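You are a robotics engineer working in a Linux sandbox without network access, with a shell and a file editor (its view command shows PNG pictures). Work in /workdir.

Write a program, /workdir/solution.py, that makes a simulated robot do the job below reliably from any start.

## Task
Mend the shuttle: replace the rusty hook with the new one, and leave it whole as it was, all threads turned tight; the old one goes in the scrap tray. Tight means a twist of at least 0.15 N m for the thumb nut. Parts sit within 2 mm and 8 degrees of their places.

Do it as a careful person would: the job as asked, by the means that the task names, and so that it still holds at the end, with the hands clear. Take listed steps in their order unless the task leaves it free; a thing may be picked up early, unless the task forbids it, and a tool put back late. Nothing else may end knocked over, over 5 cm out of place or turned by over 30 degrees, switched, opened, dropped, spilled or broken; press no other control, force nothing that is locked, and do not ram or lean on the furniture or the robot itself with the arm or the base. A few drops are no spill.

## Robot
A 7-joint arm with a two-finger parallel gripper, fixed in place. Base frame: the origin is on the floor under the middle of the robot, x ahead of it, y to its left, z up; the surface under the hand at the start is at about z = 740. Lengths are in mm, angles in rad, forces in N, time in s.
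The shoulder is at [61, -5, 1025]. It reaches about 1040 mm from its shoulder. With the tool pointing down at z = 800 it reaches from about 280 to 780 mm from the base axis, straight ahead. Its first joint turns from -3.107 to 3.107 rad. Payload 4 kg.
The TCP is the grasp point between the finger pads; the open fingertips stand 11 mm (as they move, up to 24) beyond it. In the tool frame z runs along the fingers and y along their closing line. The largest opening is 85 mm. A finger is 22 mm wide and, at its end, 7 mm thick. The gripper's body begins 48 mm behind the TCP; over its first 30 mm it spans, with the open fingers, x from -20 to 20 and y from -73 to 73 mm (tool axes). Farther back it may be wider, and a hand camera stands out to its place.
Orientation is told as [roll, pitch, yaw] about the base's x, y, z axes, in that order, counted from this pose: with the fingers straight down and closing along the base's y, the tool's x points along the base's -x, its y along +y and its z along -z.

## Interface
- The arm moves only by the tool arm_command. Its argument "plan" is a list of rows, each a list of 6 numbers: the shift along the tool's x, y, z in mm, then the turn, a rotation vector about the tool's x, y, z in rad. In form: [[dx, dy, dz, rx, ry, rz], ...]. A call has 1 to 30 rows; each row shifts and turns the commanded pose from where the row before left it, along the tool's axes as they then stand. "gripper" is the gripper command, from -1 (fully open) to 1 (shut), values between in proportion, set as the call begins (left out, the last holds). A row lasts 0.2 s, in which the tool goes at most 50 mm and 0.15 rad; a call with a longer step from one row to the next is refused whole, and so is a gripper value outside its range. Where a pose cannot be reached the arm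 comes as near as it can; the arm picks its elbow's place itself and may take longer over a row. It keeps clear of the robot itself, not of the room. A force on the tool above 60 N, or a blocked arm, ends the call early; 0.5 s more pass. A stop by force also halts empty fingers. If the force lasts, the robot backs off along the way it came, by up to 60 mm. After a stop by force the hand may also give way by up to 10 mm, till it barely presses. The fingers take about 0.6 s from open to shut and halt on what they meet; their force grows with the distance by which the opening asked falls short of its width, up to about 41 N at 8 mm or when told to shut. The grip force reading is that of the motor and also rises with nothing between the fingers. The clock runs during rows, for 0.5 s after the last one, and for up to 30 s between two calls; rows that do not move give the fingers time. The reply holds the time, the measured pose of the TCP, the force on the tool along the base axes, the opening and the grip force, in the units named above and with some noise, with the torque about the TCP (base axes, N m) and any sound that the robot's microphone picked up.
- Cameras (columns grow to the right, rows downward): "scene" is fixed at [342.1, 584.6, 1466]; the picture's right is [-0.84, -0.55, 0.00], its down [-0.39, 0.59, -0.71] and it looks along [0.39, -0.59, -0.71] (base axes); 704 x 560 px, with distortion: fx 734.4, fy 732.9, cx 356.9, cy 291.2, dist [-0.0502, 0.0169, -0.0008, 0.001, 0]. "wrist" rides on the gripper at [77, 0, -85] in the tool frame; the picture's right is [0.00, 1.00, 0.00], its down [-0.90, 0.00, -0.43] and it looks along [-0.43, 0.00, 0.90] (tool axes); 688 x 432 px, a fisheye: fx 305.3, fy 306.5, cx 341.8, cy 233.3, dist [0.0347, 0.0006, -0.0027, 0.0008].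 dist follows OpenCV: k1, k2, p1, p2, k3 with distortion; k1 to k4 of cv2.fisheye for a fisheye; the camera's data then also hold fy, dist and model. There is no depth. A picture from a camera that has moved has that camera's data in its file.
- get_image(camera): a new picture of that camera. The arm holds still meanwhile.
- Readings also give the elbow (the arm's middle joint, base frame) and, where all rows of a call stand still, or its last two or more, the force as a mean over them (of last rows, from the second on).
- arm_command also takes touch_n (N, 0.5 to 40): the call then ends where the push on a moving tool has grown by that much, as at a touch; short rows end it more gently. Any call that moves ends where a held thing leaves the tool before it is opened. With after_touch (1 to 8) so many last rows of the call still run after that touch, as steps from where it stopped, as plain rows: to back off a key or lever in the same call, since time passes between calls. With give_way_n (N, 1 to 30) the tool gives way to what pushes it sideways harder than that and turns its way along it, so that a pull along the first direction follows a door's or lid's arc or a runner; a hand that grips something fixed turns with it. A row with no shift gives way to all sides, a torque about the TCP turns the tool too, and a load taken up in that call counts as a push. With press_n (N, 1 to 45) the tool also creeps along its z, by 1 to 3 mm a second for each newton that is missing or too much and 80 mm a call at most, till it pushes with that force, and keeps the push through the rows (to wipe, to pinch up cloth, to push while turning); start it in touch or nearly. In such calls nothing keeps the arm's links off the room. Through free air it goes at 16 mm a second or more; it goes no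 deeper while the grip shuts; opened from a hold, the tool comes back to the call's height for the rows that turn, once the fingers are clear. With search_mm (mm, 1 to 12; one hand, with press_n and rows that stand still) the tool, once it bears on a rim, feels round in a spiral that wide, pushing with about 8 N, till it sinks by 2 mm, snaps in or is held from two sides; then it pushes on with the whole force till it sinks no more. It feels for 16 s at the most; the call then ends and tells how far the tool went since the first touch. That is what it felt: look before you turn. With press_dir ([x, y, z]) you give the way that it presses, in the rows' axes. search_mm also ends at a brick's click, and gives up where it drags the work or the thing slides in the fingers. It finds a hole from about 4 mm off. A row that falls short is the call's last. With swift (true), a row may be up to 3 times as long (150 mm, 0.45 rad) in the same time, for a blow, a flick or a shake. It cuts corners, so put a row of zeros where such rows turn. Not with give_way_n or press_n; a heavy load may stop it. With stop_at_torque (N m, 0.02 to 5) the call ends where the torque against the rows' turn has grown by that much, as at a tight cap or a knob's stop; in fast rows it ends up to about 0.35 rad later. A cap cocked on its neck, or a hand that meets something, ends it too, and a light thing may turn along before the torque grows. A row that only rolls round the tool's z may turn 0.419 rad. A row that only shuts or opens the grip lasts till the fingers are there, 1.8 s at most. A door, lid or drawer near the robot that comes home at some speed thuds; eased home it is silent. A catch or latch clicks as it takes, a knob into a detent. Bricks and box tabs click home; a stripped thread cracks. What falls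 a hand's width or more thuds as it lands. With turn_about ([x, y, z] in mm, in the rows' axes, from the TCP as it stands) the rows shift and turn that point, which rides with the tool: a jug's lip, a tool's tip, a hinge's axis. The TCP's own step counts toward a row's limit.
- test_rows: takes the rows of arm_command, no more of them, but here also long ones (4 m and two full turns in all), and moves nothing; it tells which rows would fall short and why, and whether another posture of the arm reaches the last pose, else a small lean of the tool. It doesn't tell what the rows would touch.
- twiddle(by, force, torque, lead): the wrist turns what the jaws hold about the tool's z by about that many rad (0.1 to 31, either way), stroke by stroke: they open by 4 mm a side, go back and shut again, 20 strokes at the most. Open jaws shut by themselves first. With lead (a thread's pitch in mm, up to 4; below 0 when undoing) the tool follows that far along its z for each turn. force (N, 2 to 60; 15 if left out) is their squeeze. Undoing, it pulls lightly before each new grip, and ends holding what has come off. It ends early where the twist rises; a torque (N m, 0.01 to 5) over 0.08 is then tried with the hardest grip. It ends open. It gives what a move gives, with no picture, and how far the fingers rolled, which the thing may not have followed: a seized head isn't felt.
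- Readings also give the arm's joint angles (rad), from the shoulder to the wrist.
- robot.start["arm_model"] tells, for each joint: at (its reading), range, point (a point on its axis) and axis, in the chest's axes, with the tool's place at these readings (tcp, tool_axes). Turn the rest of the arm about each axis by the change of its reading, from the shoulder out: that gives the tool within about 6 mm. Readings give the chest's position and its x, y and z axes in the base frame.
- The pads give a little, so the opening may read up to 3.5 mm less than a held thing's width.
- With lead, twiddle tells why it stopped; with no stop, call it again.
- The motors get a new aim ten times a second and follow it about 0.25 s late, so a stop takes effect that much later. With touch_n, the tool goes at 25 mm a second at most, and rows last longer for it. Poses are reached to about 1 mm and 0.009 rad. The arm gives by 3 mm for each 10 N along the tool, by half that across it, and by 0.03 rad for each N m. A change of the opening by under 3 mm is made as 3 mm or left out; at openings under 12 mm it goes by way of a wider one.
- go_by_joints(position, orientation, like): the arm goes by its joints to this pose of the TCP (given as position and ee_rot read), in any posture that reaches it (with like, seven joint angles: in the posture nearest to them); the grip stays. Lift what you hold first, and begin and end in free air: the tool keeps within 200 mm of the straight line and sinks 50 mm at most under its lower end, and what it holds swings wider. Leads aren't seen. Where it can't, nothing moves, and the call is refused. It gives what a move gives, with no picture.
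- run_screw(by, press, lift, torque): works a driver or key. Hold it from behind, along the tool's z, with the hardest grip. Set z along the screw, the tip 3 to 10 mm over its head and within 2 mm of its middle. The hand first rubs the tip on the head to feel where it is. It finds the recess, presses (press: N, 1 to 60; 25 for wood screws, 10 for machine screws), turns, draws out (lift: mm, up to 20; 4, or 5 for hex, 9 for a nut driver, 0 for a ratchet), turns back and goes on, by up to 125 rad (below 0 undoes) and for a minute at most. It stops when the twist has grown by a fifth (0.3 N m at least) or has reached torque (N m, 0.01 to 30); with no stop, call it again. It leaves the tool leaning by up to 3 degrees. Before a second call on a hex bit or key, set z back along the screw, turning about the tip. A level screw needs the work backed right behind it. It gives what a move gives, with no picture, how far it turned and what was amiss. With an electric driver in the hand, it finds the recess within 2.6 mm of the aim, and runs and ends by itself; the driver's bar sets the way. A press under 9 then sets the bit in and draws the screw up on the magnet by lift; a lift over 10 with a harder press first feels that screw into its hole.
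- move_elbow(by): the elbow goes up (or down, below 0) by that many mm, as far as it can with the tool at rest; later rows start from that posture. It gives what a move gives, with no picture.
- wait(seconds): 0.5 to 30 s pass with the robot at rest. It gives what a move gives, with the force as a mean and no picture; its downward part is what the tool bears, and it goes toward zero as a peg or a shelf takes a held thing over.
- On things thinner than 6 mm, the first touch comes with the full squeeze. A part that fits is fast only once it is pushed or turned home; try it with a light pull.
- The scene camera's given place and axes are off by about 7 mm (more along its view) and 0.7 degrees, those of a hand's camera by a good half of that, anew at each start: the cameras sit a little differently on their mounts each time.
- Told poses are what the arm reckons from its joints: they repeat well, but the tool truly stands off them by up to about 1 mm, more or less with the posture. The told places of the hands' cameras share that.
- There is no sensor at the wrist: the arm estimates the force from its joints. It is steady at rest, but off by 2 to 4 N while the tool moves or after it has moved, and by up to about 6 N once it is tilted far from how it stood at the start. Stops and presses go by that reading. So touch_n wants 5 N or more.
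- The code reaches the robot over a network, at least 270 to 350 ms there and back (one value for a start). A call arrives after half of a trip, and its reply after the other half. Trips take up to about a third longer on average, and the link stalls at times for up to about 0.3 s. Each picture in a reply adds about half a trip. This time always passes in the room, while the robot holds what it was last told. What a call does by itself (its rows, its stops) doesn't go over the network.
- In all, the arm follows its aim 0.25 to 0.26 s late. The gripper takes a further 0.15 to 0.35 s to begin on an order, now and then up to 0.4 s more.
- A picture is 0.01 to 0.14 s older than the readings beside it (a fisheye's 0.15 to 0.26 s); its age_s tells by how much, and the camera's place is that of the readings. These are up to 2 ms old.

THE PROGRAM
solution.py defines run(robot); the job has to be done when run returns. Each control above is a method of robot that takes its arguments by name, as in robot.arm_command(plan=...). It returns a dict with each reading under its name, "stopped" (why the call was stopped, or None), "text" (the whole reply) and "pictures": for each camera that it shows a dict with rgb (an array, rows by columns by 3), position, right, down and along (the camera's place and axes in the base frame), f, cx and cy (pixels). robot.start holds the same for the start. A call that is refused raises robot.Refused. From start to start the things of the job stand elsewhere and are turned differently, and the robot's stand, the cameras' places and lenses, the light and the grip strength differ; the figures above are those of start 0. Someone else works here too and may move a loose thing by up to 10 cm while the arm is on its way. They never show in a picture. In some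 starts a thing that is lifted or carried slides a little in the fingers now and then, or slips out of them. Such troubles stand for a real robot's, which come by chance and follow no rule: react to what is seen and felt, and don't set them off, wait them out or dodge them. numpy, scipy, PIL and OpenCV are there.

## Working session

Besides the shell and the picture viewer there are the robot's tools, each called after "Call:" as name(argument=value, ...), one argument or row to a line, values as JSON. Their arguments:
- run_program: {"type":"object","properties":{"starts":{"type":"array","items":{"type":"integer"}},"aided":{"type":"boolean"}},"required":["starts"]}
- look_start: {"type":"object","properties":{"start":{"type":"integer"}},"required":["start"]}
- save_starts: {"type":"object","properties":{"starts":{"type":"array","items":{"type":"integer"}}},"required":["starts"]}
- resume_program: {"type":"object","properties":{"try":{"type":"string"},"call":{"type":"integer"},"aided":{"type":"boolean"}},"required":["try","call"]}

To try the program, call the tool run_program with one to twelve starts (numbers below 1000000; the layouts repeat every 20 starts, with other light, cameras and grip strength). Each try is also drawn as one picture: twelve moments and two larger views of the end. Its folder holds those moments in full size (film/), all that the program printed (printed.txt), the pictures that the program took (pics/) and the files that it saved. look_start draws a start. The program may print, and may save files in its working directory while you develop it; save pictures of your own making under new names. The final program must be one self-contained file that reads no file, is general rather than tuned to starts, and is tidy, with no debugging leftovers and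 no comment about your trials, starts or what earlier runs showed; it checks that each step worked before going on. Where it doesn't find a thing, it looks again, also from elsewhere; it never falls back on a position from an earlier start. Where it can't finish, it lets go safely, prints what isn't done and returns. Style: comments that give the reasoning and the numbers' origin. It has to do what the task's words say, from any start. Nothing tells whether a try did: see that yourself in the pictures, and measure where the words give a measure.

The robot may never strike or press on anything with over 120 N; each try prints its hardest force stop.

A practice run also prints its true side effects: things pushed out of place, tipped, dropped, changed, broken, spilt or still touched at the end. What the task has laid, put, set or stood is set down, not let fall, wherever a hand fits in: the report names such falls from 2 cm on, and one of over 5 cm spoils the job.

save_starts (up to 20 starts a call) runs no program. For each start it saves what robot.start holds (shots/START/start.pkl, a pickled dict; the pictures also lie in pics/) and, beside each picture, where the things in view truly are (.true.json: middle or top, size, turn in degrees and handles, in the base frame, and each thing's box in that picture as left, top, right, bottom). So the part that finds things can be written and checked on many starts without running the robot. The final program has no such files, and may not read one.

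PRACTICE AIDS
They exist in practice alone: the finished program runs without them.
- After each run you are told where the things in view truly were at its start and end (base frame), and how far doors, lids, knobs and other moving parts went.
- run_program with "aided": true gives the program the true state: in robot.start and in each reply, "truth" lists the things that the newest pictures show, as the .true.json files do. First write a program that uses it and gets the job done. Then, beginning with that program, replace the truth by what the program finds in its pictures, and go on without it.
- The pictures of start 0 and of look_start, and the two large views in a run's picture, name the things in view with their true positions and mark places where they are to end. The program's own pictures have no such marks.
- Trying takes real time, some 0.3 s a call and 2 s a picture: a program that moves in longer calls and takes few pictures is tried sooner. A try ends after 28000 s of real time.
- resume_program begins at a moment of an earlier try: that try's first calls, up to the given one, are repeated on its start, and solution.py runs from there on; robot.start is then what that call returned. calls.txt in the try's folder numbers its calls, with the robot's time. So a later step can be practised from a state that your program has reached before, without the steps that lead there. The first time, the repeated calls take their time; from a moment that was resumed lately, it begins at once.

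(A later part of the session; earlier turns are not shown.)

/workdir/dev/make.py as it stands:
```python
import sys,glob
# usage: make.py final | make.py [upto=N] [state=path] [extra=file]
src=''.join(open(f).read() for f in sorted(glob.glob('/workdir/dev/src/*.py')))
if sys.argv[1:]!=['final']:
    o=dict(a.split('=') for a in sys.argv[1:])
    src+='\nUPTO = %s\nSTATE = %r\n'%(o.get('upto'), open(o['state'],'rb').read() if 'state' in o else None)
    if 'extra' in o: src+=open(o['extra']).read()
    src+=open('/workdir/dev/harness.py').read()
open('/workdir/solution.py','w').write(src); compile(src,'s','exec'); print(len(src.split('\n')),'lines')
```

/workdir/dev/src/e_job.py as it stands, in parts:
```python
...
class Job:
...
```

Call:
run_program(
  starts=[100,101,102,103,104,105,106,107,108,109,110,111],
  aided=false,
)

```text
start 100: the program ran to its end; ended at 1004 s after 429 calls; force stops 0; side effects: none; picture: runs/026_start100/film.png
truly, at the start (base frame, mm): new hook middle [704.0, -95.0, 770.0], turned -90.0 degrees; race cover middle [708.0, 55.0, 792.0], turned -90.0 degrees; bobbin holder middle [715.0, 55.0, 793.0], turned -90.0 degrees; thumb nut middle [708.0, 105.0, 797.0], turned -90.0 degrees; thumb nut middle [708.0, 5.0, 797.0], turned -90.0 degrees; rusty hook middle [712.0, 55.0, 788.0], turned -90.0 degrees; scrap top [710.0, 280.0, 757.0], turned -90.0 degrees; scrap tray middle [710.0, 280.0, 764.0], turned -90.0 degrees; shuttle race middle [708.0, 55.0, 776.0], turned -90.0 degrees
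truly, at the end (base frame, mm): new hook middle [713.0, 55.0, 788.0], turned -90.0 degrees; race cover middle [709.0, 55.0, 792.0], turned -90.0 degrees; bobbin holder middle [716.0, 55.0, 793.0], turned -90.0 degrees; thumb nut middle [708.0, 105.0, 797.0], turned 179.0 degrees; thumb nut middle [708.0, 5.0, 797.0], turned 180.0 degrees; rusty hook middle [703.0, 275.0, 766.0], turned -90.0 degrees; scrap top [710.0, 280.0, 757.0], turned -90.0 degrees; scrap tray middle [710.0, 280.0, 764.0], turned -90.0 degrees; shuttle race middle [708.0, 55.0, 776.0], turned -90.0 degrees; shuttle repair board middle [770.0, 55.0, 750.0], turned -90.0 degrees
The shuttle is mended.

start 101: the program ran to its end; ended at 1002 s after 414 calls; force stops 0; side effects: none; picture: runs/026_start101/film.png
truly, at the start (base frame, mm): new hook middle [604.0, -195.0, 770.0], turned -90.0 degrees; race cover middle [608.0, -45.0, 792.0], turned -90.0 degrees; bobbin holder middle [615.0, -45.0, 793.0], turned -90.0 degrees; thumb nut middle [608.0, 5.0, 797.0], turned -90.0 degrees; thumb nut middle [608.0, -95.0, 797.0], turned -90.0 degrees; rusty hook middle [612.0, -45.0, 788.0], turned -90.0 degrees; scrap top [610.0, 180.0, 757.0], turned -90.0 degrees
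truly, at the end (base frame, mm): new hook middle [611.0, -46.0, 788.0], turned -90.0 degrees; race cover middle [607.0, -46.0, 792.0], turned -90.0 degrees; bobbin holder middle [614.0, -45.0, 793.0], turned -90.0 degrees; thumb nut middle [608.0, 4.0, 797.0], turned 176.0 degrees; thumb nut middle [607.0, -96.0, 797.0], turned -178.0 degrees; rusty hook middle [603.0, 177.0, 766.0], turned -89.0 degrees; scrap top [610.0, 180.0, 757.0], turned -90.0 degrees; scrap tray middle [610.0, 180.0, 764.0], turned -90.0 degrees; shuttle race middle [608.0, -46.0, 776.0], turned -90.0 degrees; shuttle repair board middle [670.0, -45.0, 750.0], turned -90.0 degrees
The shuttle is mended.

start 102: the program ran to its end; ended at 1044 s after 447 calls; force stops 0; side effects: none; picture: runs/026_start102/film.png
truly, at the start (base frame, mm): new hook middle [654.0, 5.0, 770.0], turned -90.0 degrees; race cover middle [658.0, 155.0, 792.0], turned -90.0 degrees; bobbin holder middle [665.0, 155.0, 793.0], turned -90.0 degrees; thumb nut middle [658.0, 205.0, 797.0], turned -90.0 degrees; thumb nut middle [658.0, 105.0, 797.0], turned -90.0 degrees; rusty hook middle [662.0, 155.0, 788.0], turned -90.0 degrees; scrap top [660.0, 380.0, 757.0], turned -90.0 degrees; shuttle race middle [658.0, 155.0, 776.0], turned -90.0 degrees; shuttle repair board middle [720.0, 155.0, 750.0], turned -90.0 degrees
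truly, at the end (base frame, mm): new hook middle [662.0, 156.0, 788.0], turned -91.0 degrees; race cover middle [658.0, 156.0, 792.0], turned -89.0 degrees; bobbin holder middle [665.0, 157.0, 793.0], turned -89.0 degrees; thumb nut middle [658.0, 206.0, 797.0], turned -172.0 degrees; thumb nut middle [658.0, 106.0, 797.0], turned -176.0 degrees; rusty hook middle [654.0, 375.0, 766.0], turned -90.0 degrees; scrap top [660.0, 381.0, 757.0], turned -90.0 degrees; scrap tray middle [660.0, 381.0, 764.0], turned -90.0 degrees; shuttle race middle [658.0, 156.0, 776.0], turned -90.0 degrees; shuttle repair board middle [720.0, 155.0, 750.0], turned -90.0 degrees
Trying again: the thumb nut has slid in the fingers or will not go on.
The shuttle is mended.

start 103: the program ran to its end; ended at 967 s after 417 calls; force stops 0; side effects: none; picture: runs/026_start103/film.png
truly, at the start (base frame, mm): new hook middle [654.0, -95.0, 770.0], turned -90.0 degrees; race cover middle [658.0, 55.0, 792.0], turned -90.0 degrees; bobbin holder middle [665.0, 55.0, 793.0], turned -90.0 degrees; thumb nut middle [658.0, 105.0, 797.0], turned -90.0 degrees; thumb nut middle [658.0, 5.0, 797.0], turned -90.0 degrees; rusty hook middle [662.0, 55.0, 788.0], turned -90.0 degrees; scrap top [660.0, 280.0, 757.0], turned -90.0 degrees; shuttle race middle [658.0, 55.0, 776.0], turned -90.0 degrees; shuttle repair board middle [720.0, 55.0, 750.0], turned -90.0 degrees
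truly, at the end (base frame, mm): new hook middle [662.0, 55.0, 788.0], turned -90.0 degrees; race cover middle [658.0, 55.0, 792.0], turned -90.0 degrees; bobbin holder middle [665.0, 55.0, 793.0], turned -91.0 degrees; thumb nut middle [658.0, 105.0, 797.0], turned -180.0 degrees; thumb nut middle [658.0, 5.0, 797.0], turned -168.0 degrees; rusty hook middle [654.0, 275.0, 766.0], turned -90.0 degrees; scrap top [660.0, 280.0, 757.0], turned -90.0 degrees; scrap tray middle [660.0, 280.0, 764.0], turned -90.0 degrees; shuttle race middle [658.0, 55.0, 776.0], turned -90.0 degrees; shuttle repair board middle [720.0, 55.0, 750.0], turned -90.0 degrees
The shuttle is mended.

start 104: the program ran to its end; ended at 977 s after 422 calls; force stops 0; side effects: none; picture: runs/026_start104/film.png
truly, at the start (base frame, mm): new hook middle [654.0, -145.0, 770.0], turned -90.0 degrees; race cover middle [658.0, 5.0, 792.0], turned -90.0 degrees; bobbin holder middle [665.0, 5.0, 793.0], turned -90.0 degrees; thumb nut middle [658.0, 55.0, 797.0], turned -90.0 degrees; thumb nut middle [658.0, -45.0, 797.0], turned -90.0 degrees; rusty hook middle [662.0, 5.0, 788.0], turned -90.0 degrees; scrap top [660.0, 230.0, 757.0], turned -90.0 degrees; scrap tray middle [660.0, 230.0, 764.0], turned -90.0 degrees
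truly, at the end (base frame, mm): new hook middle [662.0, 6.0, 788.0], turned -90.0 degrees; race cover middle [658.0, 5.0, 792.0], turned -90.0 degrees; bobbin holder middle [665.0, 6.0, 793.0], turned -89.0 degrees; thumb nut middle [658.0, 55.0, 797.0], turned 179.0 degrees; thumb nut middle [658.0, -45.0, 797.0], turned -179.0 degrees; rusty hook middle [653.0, 227.0, 766.0], turned -89.0 degrees; scrap top [660.0, 230.0, 757.0], turned -90.0 degrees; scrap tray middle [660.0, 230.0, 764.0], turned -90.0 degrees; shuttle race middle [658.0, 5.0, 776.0], turned -90.0 degrees; shuttle repair board middle [720.0, 5.0, 750.0], turned -90.0 degrees
The shuttle is mended.

start 105: the program ran to its end; ended at 1042 s after 444 calls; force stops 0; side effects: none; picture: runs/026_start105/film.png
truly, at the start (base frame, mm): new hook middle [604.0, -45.0, 770.0], turned -90.0 degrees; race cover middle [608.0, 105.0, 792.0], turned -90.0 degrees; bobbin holder middle [615.0, 105.0, 793.0], turned -90.0 degrees; thumb nut middle [608.0, 155.0, 797.0], turned -90.0 degrees; thumb nut middle [608.0, 55.0, 797.0], turned -90.0 degrees; rusty hook middle [612.0, 105.0, 788.0], turned -90.0 degrees; scrap top [610.0, 330.0, 757.0], turned -90.0 degrees
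truly, at the end (base frame, mm): new hook middle [612.0, 105.0, 788.0], turned -92.0 degrees; race cover middle [608.0, 106.0, 792.0], turned -90.0 degrees; bobbin holder middle [615.0, 105.0, 793.0], turned -89.0 degrees; thumb nut middle [607.0, 155.0, 797.0], turned 173.0 degrees; thumb nut middle [607.0, 55.0, 797.0], turned 178.0 degrees; rusty hook middle [604.0, 325.0, 766.0], turned -90.0 degrees; scrap top [610.0, 330.0, 757.0], turned -90.0 degrees; scrap tray middle [610.0, 330.0, 764.0], turned -90.0 degrees; shuttle race middle [607.0, 105.0, 776.0], turned -90.0 degrees; shuttle repair board middle [670.0, 105.0, 750.0], turned -90.0 degrees
The shuttle is mended.

start 106: the program ran to its end; ended at 953 s after 414 calls; force stops 0; side effects: none; picture: runs/026_start106/film.png
truly, at the start (base frame, mm): new hook middle [654.0, -95.0, 770.0], turned -90.0 degrees; race cover middle [658.0, 55.0, 792.0], turned -90.0 degrees; bobbin holder middle [665.0, 55.0, 793.0], turned -90.0 degrees; thumb nut middle [658.0, 105.0, 797.0], turned -90.0 degrees; thumb nut middle [658.0, 5.0, 797.0], turned -90.0 degrees; rusty hook middle [662.0, 55.0, 788.0], turned -90.0 degrees; scrap top [660.0, 280.0, 757.0], turned -90.0 degrees; shuttle race middle [658.0, 55.0, 776.0], turned -90.0 degrees; scrap tray middle [660.0, 280.0, 764.0], turned -90.0 degrees; shuttle repair board middle [720.0, 55.0, 750.0], turned -90.0 degrees
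truly, at the end (base frame, mm): new hook middle [662.0, 55.0, 788.0], turned -90.0 degrees; race cover middle [658.0, 55.0, 792.0], turned -90.0 degrees; bobbin holder middle [665.0, 55.0, 793.0], turned -91.0 degrees; thumb nut middle [658.0, 105.0, 797.0], turned 178.0 degrees; thumb nut middle [658.0, 5.0, 797.0], turned -180.0 degrees; rusty hook middle [653.0, 276.0, 766.0], turned -91.0 degrees; scrap top [660.0, 280.0, 757.0], turned -90.0 degrees; scrap tray middle [660.0, 280.0, 764.0], turned -90.0 degrees; shuttle race middle [658.0, 55.0, 776.0], turned -90.0 degrees; shuttle repair board middle [720.0, 55.0, 750.0], turned -90.0 degrees
The shuttle is mended.

start 107: the program ran to its end; ended at 1001 s after 417 calls; force stops 0; side effects: none; picture: runs/026_start107/film.png
truly, at the start (base frame, mm): new hook middle [604.0, -195.0, 770.0], turned -90.0 degrees; race cover middle [608.0, -45.0, 792.0], turned -90.0 degrees; bobbin holder middle [615.0, -45.0, 793.0], turned -90.0 degrees; thumb nut middle [608.0, 5.0, 797.0], turned -90.0 degrees; thumb nut middle [608.0, -95.0, 797.0], turned -90.0 degrees; rusty hook middle [612.0, -45.0, 788.0], turned -90.0 degrees; scrap top [610.0, 180.0, 757.0], turned -90.0 degrees; scrap tray middle [610.0, 180.0, 764.0], turned -90.0 degrees; shuttle race middle [608.0, -45.0, 776.0], turned -90.0 degrees; shuttle repair board middle [670.0, -45.0, 750.0], turned -90.0 degrees
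truly, at the end (base frame, mm): new hook middle [612.0, -45.0, 788.0], turned -89.0 degrees; race cover middle [609.0, -44.0, 792.0], turned -90.0 degrees; bobbin holder middle [615.0, -45.0, 793.0], turned -90.0 degrees; thumb nut middle [608.0, 5.0, 797.0], turned -179.0 degrees; thumb nut middle [608.0, -95.0, 797.0], turned -168.0 degrees; rusty hook middle [602.0, 177.0, 766.0], turned -89.0 degrees; scrap top [610.0, 180.0, 757.0], turned -90.0 degrees; scrap tray middle [610.0, 180.0, 764.0], turned -90.0 degrees; shuttle race middle [608.0, -45.0, 776.0], turned -90.0 degrees; shuttle repair board middle [670.0, -45.0, 750.0], turned -90.0 degrees
The shuttle is mended.

start 108: the program ran to its end; ended at 1021 s after 435 calls; force stops 0; side effects: none; picture: runs/026_start108/film.png
truly, at the start (base frame, mm): new hook middle [704.0, -45.0, 770.0], turned -90.0 degrees; race cover middle [708.0, 105.0, 792.0], turned -90.0 degrees; bobbin holder middle [715.0, 105.0, 793.0], turned -90.0 degrees; thumb nut middle [708.0, 155.0, 797.0], turned -90.0 degrees; thumb nut middle [708.0, 55.0, 797.0], turned -90.0 degrees; rusty hook middle [712.0, 105.0, 788.0], turned -90.0 degrees; scrap top [710.0, 330.0, 757.0], turned -90.0 degrees; shuttle race middle [708.0, 105.0, 776.0], turned -90.0 degrees; shuttle repair board middle [770.0, 105.0, 750.0], turned -90.0 degrees; scrap tray middle [710.0, 330.0, 764.0], turned -90.0 degrees
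truly, at the end (base frame, mm): new hook middle [712.0, 106.0, 788.0], turned -89.0 degrees; race cover middle [708.0, 105.0, 792.0], turned -91.0 degrees; bobbin holder middle [714.0, 106.0, 794.0], turned -89.0 degrees; thumb nut middle [708.0, 155.0, 797.0], turned -173.0 degrees; thumb nut middle [708.0, 56.0, 797.0], turned -170.0 degrees; rusty hook middle [704.0, 325.0, 766.0], turned -90.0 degrees; scrap top [710.0, 331.0, 757.0], turned -90.0 degrees; scrap tray middle [710.0, 331.0, 764.0], turned -90.0 degrees; shuttle race middle [708.0, 105.0, 776.0], turned -90.0 degrees; shuttle repair board middle [770.0, 105.0, 750.0], turned -90.0 degrees
The shuttle is mended.

start 109: the program ran to its end; ended at 973 s after 417 calls; force stops 0; side effects: none; picture: runs/026_start109/film.png
truly, at the start (base frame, mm): new hook middle [604.0, -95.0, 770.0], turned -90.0 degrees; race cover middle [608.0, 55.0, 792.0], turned -90.0 degrees; bobbin holder middle [615.0, 55.0, 793.0], turned -90.0 degrees; thumb nut middle [608.0, 105.0, 797.0], turned -90.0 degrees; thumb nut middle [608.0, 5.0, 797.0], turned -90.0 degrees; rusty hook middle [612.0, 55.0, 788.0], turned -90.0 degrees; scrap top [610.0, 280.0, 757.0], turned -90.0 degrees; shuttle race middle [608.0, 55.0, 776.0], turned -90.0 degrees; shuttle repair board middle [670.0, 55.0, 750.0], turned -90.0 degrees; scrap tray middle [610.0, 280.0, 764.0], turned -90.0 degrees
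truly, at the end (base frame, mm): new hook middle [612.0, 55.0, 788.0], turned -90.0 degrees; race cover middle [608.0, 56.0, 792.0], turned -90.0 degrees; bobbin holder middle [616.0, 56.0, 793.0], turned -90.0 degrees; thumb nut middle [608.0, 105.0, 797.0], turned 180.0 degrees; thumb nut middle [608.0, 5.0, 797.0], turned -173.0 degrees; rusty hook middle [604.0, 275.0, 766.0], turned -90.0 degrees; scrap top [610.0, 280.0, 757.0], turned -90.0 degrees; scrap tray middle [610.0, 280.0, 764.0], turned -90.0 degrees; shuttle race middle [608.0, 55.0, 776.0], turned -90.0 degrees; shuttle repair board middle [670.0, 55.0, 750.0], turned -90.0 degrees
The shuttle is mended.

start 110: the program ran to its end; ended at 1029 s after 420 calls; force stops 0; side effects: none; picture: runs/026_start110/film.png
truly, at the start (base frame, mm): new hook middle [754.0, -195.0, 770.0], turned -90.0 degrees; race cover middle [758.0, -45.0, 792.0], turned -90.0 degrees; bobbin holder middle [765.0, -45.0, 793.0], turned -90.0 degrees; thumb nut middle [758.0, 5.0, 797.0], turned -90.0 degrees; thumb nut middle [758.0, -95.0, 797.0], turned -90.0 degrees; rusty hook middle [762.0, -45.0, 788.0], turned -90.0 degrees; scrap top [760.0, 180.0, 757.0], turned -90.0 degrees
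truly, at the end (base frame, mm): new hook middle [760.0, -45.0, 788.0], turned -89.0 degrees; race cover middle [757.0, -44.0, 792.0], turned -89.0 degrees; bobbin holder middle [764.0, -45.0, 793.0], turned -88.0 degrees; thumb nut middle [757.0, 5.0, 797.0], turned -171.0 degrees; thumb nut middle [757.0, -95.0, 797.0], turned -176.0 degrees; rusty hook middle [751.0, 177.0, 766.0], turned -90.0 degrees; scrap top [760.0, 180.0, 757.0], turned -90.0 degrees; scrap tray middle [760.0, 180.0, 764.0], turned -90.0 degrees; shuttle race middle [757.0, -45.0, 776.0], turned -90.0 degrees; shuttle repair board middle [820.0, -45.0, 750.0], turned -90.0 degrees
The shuttle is mended.

start 111: the program ran to its end; ended at 973 s after 414 calls; force stops 0; side effects: none; picture: runs/026_start111/film.png
truly, at the start (base frame, mm): new hook middle [654.0, -145.0, 770.0], turned -90.0 degrees; race cover middle [658.0, 5.0, 792.0], turned -90.0 degrees; bobbin holder middle [665.0, 5.0, 793.0], turned -90.0 degrees; thumb nut middle [658.0, 55.0, 797.0], turned -90.0 degrees; thumb nut middle [658.0, -45.0, 797.0], turned -90.0 degrees; rusty hook middle [662.0, 5.0, 788.0], turned -90.0 degrees; scrap top [660.0, 230.0, 757.0], turned -90.0 degrees; shuttle race middle [658.0, 5.0, 776.0], turned -90.0 degrees; shuttle repair board middle [720.0, 5.0, 750.0], turned -90.0 degrees; scrap tray middle [660.0, 230.0, 764.0], turned -90.0 degrees
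truly, at the end (base frame, mm): new hook middle [662.0, 5.0, 788.0], turned -90.0 degrees; race cover middle [658.0, 5.0, 792.0], turned -90.0 degrees; bobbin holder middle [666.0, 5.0, 793.0], turned -88.0 degrees; thumb nut middle [658.0, 55.0, 797.0], turned 177.0 degrees; thumb nut middle [658.0, -45.0, 797.0], turned 180.0 degrees; rusty hook middle [653.0, 225.0, 766.0], turned -90.0 degrees; scrap top [660.0, 230.0, 757.0], turned -90.0 degrees; scrap tray middle [660.0, 230.0, 764.0], turned -90.0 degrees; shuttle race middle [658.0, 5.0, 776.0], turned -90.0 degrees; shuttle repair board middle [720.0, 5.0, 750.0], turned -90.0 degrees
The shuttle is mended.
```

```bash
cd /workdir && cp -r dev/src dev/src_v26 && sed -i 's/^PNUT, POTHER = .*/PNUT, POTHER = 0.15, 0.25/' dev/x3.py && cat >> dev/x3.py <<'E'
import time as _time
_t0 = _time.time(); _look = Job.look
def _l(self, *a, **k):
    if _time.time() - _t0 > 7000 or self.arm.robot.n > 1100: raise RuntimeError('test time is up')
    return _look(self, *a, **k)
Job.look = _l
E
python3 dev/make.py extra=dev/x3.py
```

```text
1409 lines
```

Call:
run_program(
  starts=[74,75,76,77,78,79,80,81,82,83],
  aided=true,
)

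```text
start 74: the program ran to its end; ended at 1441 s after 647 calls; force stops 0; side effects: none; picture: runs/027_start74/film.png
truly, at the start (base frame, mm): new hook middle [554.0, -95.0, 770.0], turned -90.0 degrees; race cover middle [558.0, 55.0, 792.0], turned -90.0 degrees; bobbin holder middle [565.0, 55.0, 793.0], turned -90.0 degrees; thumb nut middle [558.0, 105.0, 797.0], turned -90.0 degrees; thumb nut middle [558.0, 5.0, 797.0], turned -90.0 degrees; rusty hook middle [562.0, 55.0, 788.0], turned -90.0 degrees; scrap top [560.0, 280.0, 757.0], turned -90.0 degrees; shuttle race middle [558.0, 55.0, 776.0], turned -90.0 degrees; scrap tray middle [560.0, 280.0, 764.0], turned -90.0 degrees; shuttle repair board middle [620.0, 55.0, 750.0], turned -90.0 degrees
truly, at the end (base frame, mm): new hook middle [561.0, 56.0, 788.0], turned -90.0 degrees; race cover middle [558.0, 56.0, 792.0], turned -90.0 degrees; bobbin holder middle [564.0, 56.0, 793.0], turned -90.0 degrees; thumb nut middle [558.0, 105.0, 797.0], turned 177.0 degrees; thumb nut middle [557.0, 5.0, 797.0], turned 107.0 degrees; rusty hook middle [554.0, 275.0, 766.0], turned -90.0 degrees; scrap top [560.0, 280.0, 757.0], turned -90.0 degrees; scrap tray middle [560.0, 280.0, 764.0], turned -90.0 degrees; shuttle race middle [558.0, 55.0, 776.0], turned -90.0 degrees; shuttle repair board middle [620.0, 55.0, 750.0], turned -90.0 degrees
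Trying again: test drop of bobbin.
Trying again: test drop of thumb nut.
The shuttle is mended.

start 75: the program ran to its end; ended at 1651 s after 477 calls; force stops 0; side effects: none; picture: runs/027_start75/film.png
truly, at the start (base frame, mm): new hook middle [654.0, -195.0, 770.0], turned -90.0 degrees; race cover middle [658.0, -45.0, 792.0], turned -90.0 degrees; bobbin holder middle [665.0, -45.0, 793.0], turned -90.0 degrees; thumb nut middle [658.0, 5.0, 797.0], turned -90.0 degrees; thumb nut middle [658.0, -95.0, 797.0], turned -90.0 degrees; rusty hook middle [662.0, -45.0, 788.0], turned -90.0 degrees; scrap top [660.0, 180.0, 757.0], turned -90.0 degrees; scrap tray middle [660.0, 180.0, 764.0], turned -90.0 degrees; shuttle race middle [658.0, -45.0, 776.0], turned -90.0 degrees; shuttle repair board middle [720.0, -45.0, 750.0], turned -90.0 degrees
truly, at the end (base frame, mm): new hook middle [654.0, -195.0, 770.0], turned -90.0 degrees; shuttle bobbin middle [658.0, -45.0, 791.0], turned -90.0 degrees; race cover middle [658.0, -45.0, 792.0], turned -90.0 degrees; bobbin holder middle [534.0, 16.0, 750.0], turned -139.0 degrees; thumb nut middle [658.0, 5.0, 797.0], turned -90.0 degrees; thumb nut middle [658.0, -95.0, 797.0], turned -90.0 degrees; rusty hook middle [662.0, -45.0, 788.0], turned -90.0 degrees; scrap top [660.0, 180.0, 757.0], turned -90.0 degrees; shuttle race middle [658.0, -45.0, 776.0], turned -90.0 degrees; shuttle repair board middle [720.0, -45.0, 750.0], turned -90.0 degrees; scrap tray middle [660.0, 180.0, 764.0], turned -90.0 degrees
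Trying again: test drop of bobbin holder.
Trying again: the bobbin holder is nowhere to be seen.
Trying again: the bobbin holder is nowhere to be seen.
es(part)[:6])):
           ~~~~~~~~~~~~~~~^^^^^^^^^^^^^
  File "solution.py", line 1350, in g
    try: r = f(self, *a, **k)
             ~^^^^^^^^^^^^^^^
  File "solution.py", line 776, in look_round
    views = [self.look(frame(x, y) @ near, 100, turn) for x, y, turn in SIDES]
             ~~~~~~~~~^^^^^^^^^^^^^^^^^^^^^^^^^^^^^^^
  File "solution.py", line 1301, in _l
    if _time.time() - _t0 > 7000 or self.arm.robot.n > 1100: raise RuntimeError('test time is up')
                                                             ^^^^^^^^^^^^^^^^^^^^^^^^^^^^^^^^^^^^^
RuntimeError: test time is up

start 76: the program ran to its end; ended at 1288 s after 523 calls; force stops 0; side effects: none; picture: runs/027_start76/film.png
truly, at the start (base frame, mm): new hook middle [604.0, -145.0, 770.0], turned -90.0 degrees; race cover middle [608.0, 5.0, 792.0], turned -90.0 degrees; bobbin holder middle [615.0, 5.0, 793.0], turned -90.0 degrees; thumb nut middle [608.0, 55.0, 797.0], turned -90.0 degrees; thumb nut middle [608.0, -45.0, 797.0], turned -90.0 degrees; rusty hook middle [612.0, 5.0, 788.0], turned -90.0 degrees; scrap top [610.0, 230.0, 757.0], turned -90.0 degrees; shuttle race middle [608.0, 5.0, 776.0], turned -90.0 degrees; shuttle repair board middle [670.0, 5.0, 750.0], turned -90.0 degrees; scrap tray middle [610.0, 230.0, 764.0], turned -90.0 degrees
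truly, at the end (base frame, mm): new hook middle [612.0, 5.0, 788.0], turned -90.0 degrees; race cover middle [608.0, 5.0, 792.0], turned -89.0 degrees; bobbin holder middle [616.0, 6.0, 793.0], turned -90.0 degrees; thumb nut middle [608.0, 55.0, 797.0], turned 171.0 degrees; thumb nut middle [608.0, -45.0, 797.0], turned -171.0 degrees; rusty hook middle [604.0, 226.0, 766.0], turned -91.0 degrees; scrap top [610.0, 230.0, 757.0], turned -90.0 degrees; scrap tray middle [610.0, 230.0, 764.0], turned -90.0 degrees; shuttle race middle [608.0, 5.0, 776.0], turned -90.0 degrees; shuttle repair board middle [670.0, 5.0, 750.0], turned -90.0 degrees
Trying again: test drop of rusty hook.
Trying again: test drop of new hook.
The shuttle is mended.

start 77: the program ran to its end; ended at 2382 s after 772 calls; force stops 0; side effects: none; picture: runs/027_start77/film.png
truly, at the start (base frame, mm): new hook middle [604.0, -95.0, 770.0], turned -90.0 degrees; race cover middle [608.0, 55.0, 792.0], turned -90.0 degrees; bobbin holder middle [615.0, 55.0, 793.0], turned -90.0 degrees; thumb nut middle [608.0, 105.0, 797.0], turned -90.0 degrees; thumb nut middle [608.0, 5.0, 797.0], turned -90.0 degrees; rusty hook middle [612.0, 55.0, 788.0], turned -90.0 degrees; scrap top [610.0, 280.0, 757.0], turned -90.0 degrees
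truly, at the end (base frame, mm): new hook middle [604.0, -95.0, 770.0], turned -90.0 degrees; shuttle bobbin middle [608.0, 55.0, 791.0], turned -90.0 degrees; race cover middle [466.0, 56.0, 748.0], turned -90.0 degrees; bobbin holder middle [611.0, 175.0, 761.0], turned -90.0 degrees; thumb nut middle [551.0, 175.0, 760.0], turned -155.0 degrees; thumb nut middle [551.0, -57.0, 760.0], turned -148.0 degrees; rusty hook middle [612.0, 55.0, 788.0], turned -90.0 degrees; scrap top [610.0, 280.0, 757.0], turned -90.0 degrees; shuttle race middle [608.0, 55.0, 776.0], turned -90.0 degrees; shuttle repair board middle [670.0, 55.0, 750.0], turned -90.0 degrees; scrap tray middle [610.0, 280.0, 764.0], turned -90.0 degrees
Trying again: test drop of bobbin holder.
Trying again: the bobbin holder slipped from the fingers.
Trying again: the race cover slipped from the fingers.
Trying again: test drop of race cover.
 = f(self, *a, **k)
             ~^^^^^^^^^^^^^^^
  File "solution.py", line 871, in pick
    view = None if part.upset else self.look_for(part, part.pose)
                                   ~~~~~~~~~~~~~^^^^^^^^^^^^^^^^^
  File "solution.py", line 750, in look_for
    view = self.look(near, LOOK_HEIGHT + 40 * (part is self.tray))
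  File "solution.py", line 1301, in _l
    if _time.time() - _t0 > 7000 or self.arm.robot.n > 1100: raise RuntimeError('test time is up')
                                                             ^^^^^^^^^^^^^^^^^^^^^^^^^^^^^^^^^^^^^
RuntimeError: test time is up

start 78: the program ran to its end; ended at 1318 s after 550 calls; force stops 0; side effects: none; picture: runs/027_start78/film.png
truly, at the start (base frame, mm): new hook middle [604.0, -145.0, 770.0], turned -90.0 degrees; race cover middle [608.0, 5.0, 792.0], turned -90.0 degrees; bobbin holder middle [615.0, 5.0, 793.0], turned -90.0 degrees; thumb nut middle [608.0, 55.0, 797.0], turned -90.0 degrees; thumb nut middle [608.0, -45.0, 797.0], turned -90.0 degrees; rusty hook middle [612.0, 5.0, 788.0], turned -90.0 degrees; scrap top [610.0, 230.0, 757.0], turned -90.0 degrees
truly, at the end (base frame, mm): new hook middle [611.0, 4.0, 788.0], turned -85.0 degrees; race cover middle [608.0, 4.0, 792.0], turned -90.0 degrees; bobbin holder middle [614.0, 4.0, 793.0], turned -90.0 degrees; thumb nut middle [608.0, 55.0, 797.0], turned -176.0 degrees; thumb nut middle [608.0, -45.0, 797.0], turned 177.0 degrees; rusty hook middle [604.0, 226.0, 766.0], turned -90.0 degrees; scrap top [610.0, 230.0, 757.0], turned -90.0 degrees; scrap tray middle [610.0, 230.0, 764.0], turned -90.0 degrees; shuttle race middle [608.0, 5.0, 776.0], turned -90.0 degrees; shuttle repair board middle [670.0, 5.0, 750.0], turned -90.0 degrees
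Trying again: test drop of race cover.
The shuttle is mended.

start 79: the program ran to its end; ended at 1526 s after 656 calls; force stops 0; side effects: none; picture: runs/027_start79/film.png
truly, at the start (base frame, mm): new hook middle [604.0, -145.0, 770.0], turned -90.0 degrees; race cover middle [608.0, 5.0, 792.0], turned -90.0 degrees; bobbin holder middle [615.0, 5.0, 793.0], turned -90.0 degrees; thumb nut middle [608.0, 55.0, 797.0], turned -90.0 degrees; thumb nut middle [608.0, -45.0, 797.0], turned -90.0 degrees; rusty hook middle [612.0, 5.0, 788.0], turned -90.0 degrees; scrap top [610.0, 230.0, 757.0], turned -90.0 degrees; shuttle race middle [608.0, 5.0, 776.0], turned -90.0 degrees; shuttle repair board middle [670.0, 5.0, 750.0], turned -90.0 degrees; scrap tray middle [610.0, 230.0, 764.0], turned -90.0 degrees
truly, at the end (base frame, mm): new hook middle [611.0, 5.0, 788.0], turned -89.0 degrees; race cover middle [608.0, 5.0, 792.0], turned -90.0 degrees; bobbin holder middle [614.0, 5.0, 793.0], turned -91.0 degrees; thumb nut middle [607.0, 55.0, 797.0], turned -175.0 degrees; thumb nut middle [607.0, -45.0, 797.0], turned -175.0 degrees; rusty hook middle [604.0, 226.0, 766.0], turned -90.0 degrees; scrap top [610.0, 230.0, 757.0], turned -90.0 degrees; scrap tray middle [610.0, 230.0, 764.0], turned -90.0 degrees; shuttle race middle [607.0, 5.0, 776.0], turned -90.0 degrees; shuttle repair board middle [670.0, 5.0, 750.0], turned -90.0 degrees
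Trying again: test drop of thumb nut.
Trying again: the arm did not get there (out of reach).
Trying again: the arm did not get there (out of reach).
Trying again: the thumb nut slipped from the fingers.
Trying again: test drop of bobbin.
Trying again: the bobbin holder slipped from the fingers.
The shuttle is mended.

start 80: the program ran to its end; ended at 1022 s after 420 calls; force stops 0; side effects: none; picture: runs/027_start80/film.png
truly, at the start (base frame, mm): new hook middle [704.0, -95.0, 770.0], turned -90.0 degrees; race cover middle [708.0, 55.0, 792.0], turned -90.0 degrees; bobbin holder middle [715.0, 55.0, 793.0], turned -90.0 degrees; thumb nut middle [708.0, 105.0, 797.0], turned -90.0 degrees; thumb nut middle [708.0, 5.0, 797.0], turned -90.0 degrees; rusty hook middle [712.0, 55.0, 788.0], turned -90.0 degrees; scrap top [710.0, 280.0, 757.0], turned -90.0 degrees
truly, at the end (base frame, mm): new hook middle [712.0, 55.0, 788.0], turned -89.0 degrees; race cover middle [709.0, 55.0, 792.0], turned -90.0 degrees; bobbin holder middle [715.0, 55.0, 793.0], turned -90.0 degrees; thumb nut middle [708.0, 105.0, 797.0], turned -175.0 degrees; thumb nut middle [708.0, 5.0, 797.0], turned -177.0 degrees; rusty hook middle [704.0, 276.0, 766.0], turned -90.0 degrees; scrap top [711.0, 281.0, 757.0], turned -90.0 degrees; scrap tray middle [711.0, 281.0, 764.0], turned -90.0 degrees; shuttle race middle [708.0, 55.0, 776.0], turned -90.0 degrees; shuttle repair board middle [770.0, 55.0, 750.0], turned -90.0 degrees
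The shuttle is mended.

start 81: the program ran to its end; ended at 1086 s after 456 calls; force stops 0; side effects: none; picture: runs/027_start81/film.png
truly, at the start (base frame, mm): new hook middle [604.0, -195.0, 770.0], turned -90.0 degrees; race cover middle [608.0, -45.0, 792.0], turned -90.0 degrees; bobbin holder middle [615.0, -45.0, 793.0], turned -90.0 degrees; thumb nut middle [608.0, 5.0, 797.0], turned -90.0 degrees; thumb nut middle [608.0, -95.0, 797.0], turned -90.0 degrees; rusty hook middle [612.0, -45.0, 788.0], turned -90.0 degrees; scrap top [610.0, 180.0, 757.0], turned -90.0 degrees
truly, at the end (base frame, mm): new hook middle [612.0, -45.0, 788.0], turned -89.0 degrees; race cover middle [608.0, -45.0, 792.0], turned -90.0 degrees; bobbin holder middle [615.0, -45.0, 793.0], turned -89.0 degrees; thumb nut middle [608.0, 5.0, 797.0], turned 177.0 degrees; thumb nut middle [608.0, -95.0, 797.0], turned 178.0 degrees; rusty hook middle [603.0, 177.0, 766.0], turned -90.0 degrees; scrap top [611.0, 180.0, 757.0], turned -90.0 degrees; scrap tray middle [611.0, 180.0, 764.0], turned -90.0 degrees; shuttle race middle [608.0, -45.0, 776.0], turned -90.0 degrees; shuttle repair board middle [670.0, -45.0, 750.0], turned -90.0 degrees
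Trying again: test drop of new hook.
The shuttle is mended.

start 82: the program ran to its end; ended at 1675 s after 675 calls; force stops 0; side effects: none; picture: runs/027_start82/film.png
truly, at the start (base frame, mm): new hook middle [654.0, 5.0, 770.0], turned -90.0 degrees; race cover middle [658.0, 155.0, 792.0], turned -90.0 degrees; bobbin holder middle [665.0, 155.0, 793.0], turned -90.0 degrees; thumb nut middle [658.0, 205.0, 797.0], turned -90.0 degrees; thumb nut middle [658.0, 105.0, 797.0], turned -90.0 degrees; rusty hook middle [662.0, 155.0, 788.0], turned -90.0 degrees; scrap top [660.0, 380.0, 757.0], turned -90.0 degrees
truly, at the end (base frame, mm): new hook middle [662.0, 155.0, 788.0], turned -91.0 degrees; race cover middle [658.0, 155.0, 792.0], turned -90.0 degrees; bobbin holder middle [665.0, 155.0, 793.0], turned -90.0 degrees; thumb nut middle [658.0, 205.0, 797.0], turned -175.0 degrees; thumb nut middle [658.0, 105.0, 797.0], turned -180.0 degrees; rusty hook middle [655.0, 373.0, 766.0], turned -90.0 degrees; scrap top [660.0, 380.0, 757.0], turned -90.0 degrees; scrap tray middle [660.0, 380.0, 764.0], turned -90.0 degrees; shuttle race middle [658.0, 155.0, 776.0], turned -90.0 degrees; shuttle repair board middle [720.0, 155.0, 750.0], turned -90.0 degrees
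Trying again: the bobbin holder slipped from the fingers.
Trying again: test drop of bobbin holder.
Trying again: the bobbin holder slipped from the fingers.
Trying again: test drop of rusty hook.
Trying again: the thumb nut has slid in the fingers or will not go on.
Trying again: the bobbin holder sits askew.
The shuttle is mended.

start 83: the program ran to its end; ended at 1475 s after 601 calls; force stops 0; side effects: none; picture: runs/027_start83/film.png
truly, at the start (base frame, mm): new hook middle [654.0, -95.0, 770.0], turned -90.0 degrees; race cover middle [658.0, 55.0, 792.0], turned -90.0 degrees; bobbin holder middle [665.0, 55.0, 793.0], turned -90.0 degrees; thumb nut middle [658.0, 105.0, 797.0], turned -90.0 degrees; thumb nut middle [658.0, 5.0, 797.0], turned -90.0 degrees; rusty hook middle [662.0, 55.0, 788.0], turned -90.0 degrees; scrap top [660.0, 280.0, 757.0], turned -90.0 degrees
truly, at the end (base frame, mm): new hook middle [663.0, 55.0, 788.0], turned -90.0 degrees; race cover middle [659.0, 55.0, 792.0], turned -90.0 degrees; bobbin holder middle [667.0, 55.0, 793.0], turned -91.0 degrees; thumb nut middle [659.0, 105.0, 797.0], turned -180.0 degrees; thumb nut middle [658.0, 5.0, 797.0], turned 178.0 degrees; rusty hook middle [653.0, 275.0, 766.0], turned -90.0 degrees; scrap top [661.0, 280.0, 757.0], turned -90.0 degrees; scrap tray middle [661.0, 280.0, 764.0], turned -90.0 degrees; shuttle race middle [659.0, 55.0, 776.0], turned -90.0 degrees; shuttle repair board middle [720.0, 55.0, 750.0], turned -90.0 degrees
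Trying again: test drop of rusty hook.
Trying again: test drop of bobbin.
Trying again: the thumb nut has slid in the fingers or will not go on.
The shuttle is mended.
```

```bash
cd /workdir && cp dev/final_v26.py solution.py; for r in 75 77; do echo == $r; grep -E "EXP|^ *[<!] (look_round|stand_up|find\(|grasp)|^ *! pick|truth \{'(bobbin holder|race cover)" runs/027_start$r/log.txt | sed -e 's/^ *//' -e 's/ in race.*//' -e 's/, \[(.*\])/)/' | cut -c1-150 | head -70; done
```

```text
== 75
< grasp(bobbin holder, view25) = True 
EXP drop bobbin holder at [-24.87  50.98   0.  ]
< look_round(bobbin holder, (633.07 6.83 752.32 -0.4°)) = True pose (676.94 -59.88 778.79 -141.1° t72.5)
< stand_up(bobbin holder, []) = False 
< look_round(bobbin holder, (676.94 -59.88 778.79 -141.1°)) = False pose (676.94 -59.88 778.79 -141.1°)
< find(bobbin holder) = False pose (676.94 -59.88 778.79 -141.1°)
< look_round(bobbin holder, (657.92 -44.16 752.32 -0.0°)) = False pose (676.94 -59.88 778.79 -141.1°)
< look_round(bobbin holder, (767.92 -44.20 752.32 -0.0°)) = False pose (676.94 -59.88 778.79 -141.1°)
< look_round(bobbin holder, (657.86 -214.16 752.32 -0.0°)) = False pose (676.94 -59.88 778.79 -141.1°)
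< look_round(bobbin holder, (767.86 -214.20 752.32 -0.0°)) = False pose (676.94 -59.88 778.79 -141.1°)
< look_round(bobbin holder, (657.99 125.84 752.32 -0.0°)) = False pose (676.94 -59.88 778.79 -141.1°)
< look_round(bobbin holder, (487.92 -44.09 752.32 -0.0°)) = False pose (676.94 -59.88 778.79 -141.1°)
! pick(bobbin holder) Trouble('the bobbin holder is nowhere to be seen')
< look_round(bobbin holder, (676.94 -59.88 778.79 -141.1°)) = False pose (676.94 -59.88 778.79 -141.1°)
< find(bobbin holder) = False pose (676.94 -59.88 778.79 -141.1°)
< look_round(bobbin holder, (657.92 -44.16 752.32 -0.0°)) = False pose (676.94 -59.88 778.79 -141.1°)
< look_round(bobbin holder, (767.92 -44.20 752.32 -0.0°)) = False pose (676.94 -59.88 778.79 -141.1°)
< look_round(bobbin holder, (657.86 -214.16 752.32 -0.0°)) = False pose (676.94 -59.88 778.79 -141.1°)
< look_round(bobbin holder, (767.86 -214.20 752.32 -0.0°)) = False pose (676.94 -59.88 778.79 -141.1°)
< look_round(bobbin holder, (657.99 125.84 752.32 -0.0°)) = False pose (676.94 -59.88 778.79 -141.1°)
< look_round(bobbin holder, (487.92 -44.09 752.32 -0.0°)) = False pose (676.94 -59.88 778.79 -141.1°)
! pick(bobbin holder) Trouble('the bobbin holder is nowhere to be seen')
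< look_round(bobbin holder, (676.94 -59.88 778.79 -141.1°)) = False pose (676.94 -59.88 778.79 -141.1°)
< find(bobbin holder) = False pose (676.94 -59.88 778.79 -141.1°)
< look_round(bobbin holder, (657.92 -44.16 752.32 -0.0°)) = False pose (676.94 -59.88 778.79 -141.1°)
< look_round(bobbin holder, (767.92 -44.20 752.32 -0.0°)) = False pose (676.94 -59.88 778.79 -141.1°)
< look_round(bobbin holder, (657.86 -214.16 752.32 -0.0°)) = False pose (676.94 -59.88 778.79 -141.1°)
! look_round(bobbin holder, (767.86 -214.20 752.32 -0.0°)) RuntimeError('test time is up')
! pick(bobbin holder) RuntimeError('test time is up')
== 77
< grasp(bobbin holder, view25) = True 
EXP drop bobbin holder at [-26.67  54.57   0.  ]
< look_round(bobbin holder, (581.44 109.73 752.72 -0.2°)) = True pose (530.20 109.32 768.57 164.0° t178.5)
truth {'bobbin holder': ([485.0, 217.0, 799.0], -124.0, 92)}
truth {'bobbin holder': ([634.0, 217.0, 799.0], -124.0, 94)}
< stand_up(bobbin holder, []) = True 
truth {'bobbin holder': ([699.0, 177.0, 763.0], -126.0, 90)}
< look_round(bobbin holder, (698.10 175.17 752.72 0.0°)) = True pose (615.82 105.74 772.85 -37.9° t80.4)
< stand_up(bobbin holder) = False 
< look_round(bobbin holder, (615.82 105.74 772.85 -37.9°)) = False pose (615.82 105.74 772.85 -37.9°)
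< find(bobbin holder) = False pose (615.82 105.74 772.85 -37.9°)
< look_round(bobbin holder, (608.11 55.16 752.72 0.0°)) = False pose (615.82 105.74 772.85 -37.9°)
< look_round(bobbin holder, (718.11 55.17 752.72 0.0°)) = True pose (622.96 9.10 776.19 50.0° t86.9)
< stand_up(bobbin holder) = False 
< look_round(bobbin holder, (622.96 9.10 776.19 50.0°)) = False pose (622.96 9.10 776.19 50.0°)
< find(bobbin holder) = False pose (622.96 9.10 776.19 50.0°)
< look_round(bobbin holder, (608.11 55.16 752.72 0.0°)) = False pose (622.96 9.10 776.19 50.0°)
< look_round(bobbin holder, (718.11 55.17 752.72 0.0°)) = True pose (625.26 12.92 776.90 63.1° t91.7)
< stand_up(bobbin holder) = False 
< look_round(bobbin holder, (625.26 12.92 776.90 63.1°)) = False pose (625.26 12.92 776.90 63.1°)
< find(bobbin holder) = False pose (625.26 12.92 776.90 63.1°)
< look_round(bobbin holder, (608.11 55.16 752.72 0.0°)) = False pose (625.26 12.92 776.90 63.1°)
< look_round(bobbin holder, (718.11 55.17 752.72 0.0°)) = False pose (625.26 12.92 776.90 63.1°)
< look_round(bobbin holder, (608.11 -114.84 752.72 0.0°)) = False pose (625.26 12.92 776.90 63.1°)
< look_round(bobbin holder, (718.11 -114.83 752.72 0.0°)) = False pose (625.26 12.92 776.90 63.1°)
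< look_round(bobbin holder, (438.11 55.16 752.72 0.0°)) = False pose (625.26 12.92 776.90 63.1°)
< look_round(bobbin holder, (608.10 225.16 752.72 0.0°)) = True pose (688.76 177.29 766.26 49.4° t81.7)
truth {'bobbin holder': ([520.0, -82.0, 791.0], -84.0, 12)}
truth {'bobbin holder': ([520.0, -137.0, 791.0], -84.0, 12)}
truth {'bobbin holder': ([573.0, -147.0, 790.0], -85.0, 13)}
< stand_up(bobbin holder) = True 
truth {'bobbin holder': ([610.0, -213.0, 761.0], -83.0, 0)}
< look_round(bobbin holder, (603.11 -214.84 752.72 0.0°)) = True pose (603.72 -214.19 752.48 7.5° t0.9)
< grasp(bobbin holder, view491) = True 
truth {'bobbin holder': ([615.0, -150.0, 761.0], 59.0, 180)}
< look_round(bobbin holder, (594.60 -161.28 752.72 5.7°)) = True pose (609.85 -146.22 768.40 -33.8° t176.7)
truth {'bobbin holder': ([551.0, -226.0, 801.0], 1.0, 88)}
< stand_up(bobbin holder, []) = True 
truth {'bobbin holder': ([552.0, -172.0, 761.0], 4.0, 0)}
< look_round(bobbin holder, (550.11 -149.84 752.72 90.0°)) = True pose (552.30 -179.20 752.58 93.7° t1.5)
truth {'bobbin holder': ([551.0, -172.0, 761.0], 4.0, 0)}
< grasp(bobbin holder, view549) = True 
truth {'bobbin holder': ([557.0, 175.0, 792.0], -90.0, 0)}
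truth {'bobbin holder': ([611.0, 175.0, 761.0], -90.0, 0)}
< grasp(thumb nut, view566) = True 
< grasp(thumb nut, view610) = True 
< grasp(thumb nut, view627) = True 
< grasp(thumb nut, view671) = True 
< grasp(race cover, view688) = True 
< look_round(race cover, (607.61 55.03 784.72 -0.4°)) = True pose (608.11 54.66 784.63 -0.4°)
< grasp(race cover, view716) = True 
EXP drop race cover at [-37.76  -0.41   0.  ]
truth {'race cover': ([548.0, 56.0, 771.0], -89.0, 22)}
< look_round(race cover, (570.34 54.75 752.72 -0.1°)) = True pose (550.93 56.08 762.97 1.2° t20.9)
truth {'race cover': ([400.0, 56.0, 779.0], -90.0, 1)}
< stand_up(race cover, []) = True 
truth {'race cover': ([466.0, 56.0, 748.0], -90.0, 0)}
< look_round(race cover, (466.11 55.16 739.72 0.0°)) = True pose (465.63 56.25 738.82 -0.1° t0.7)
! pick(race cover) RuntimeError('test time is up')
```

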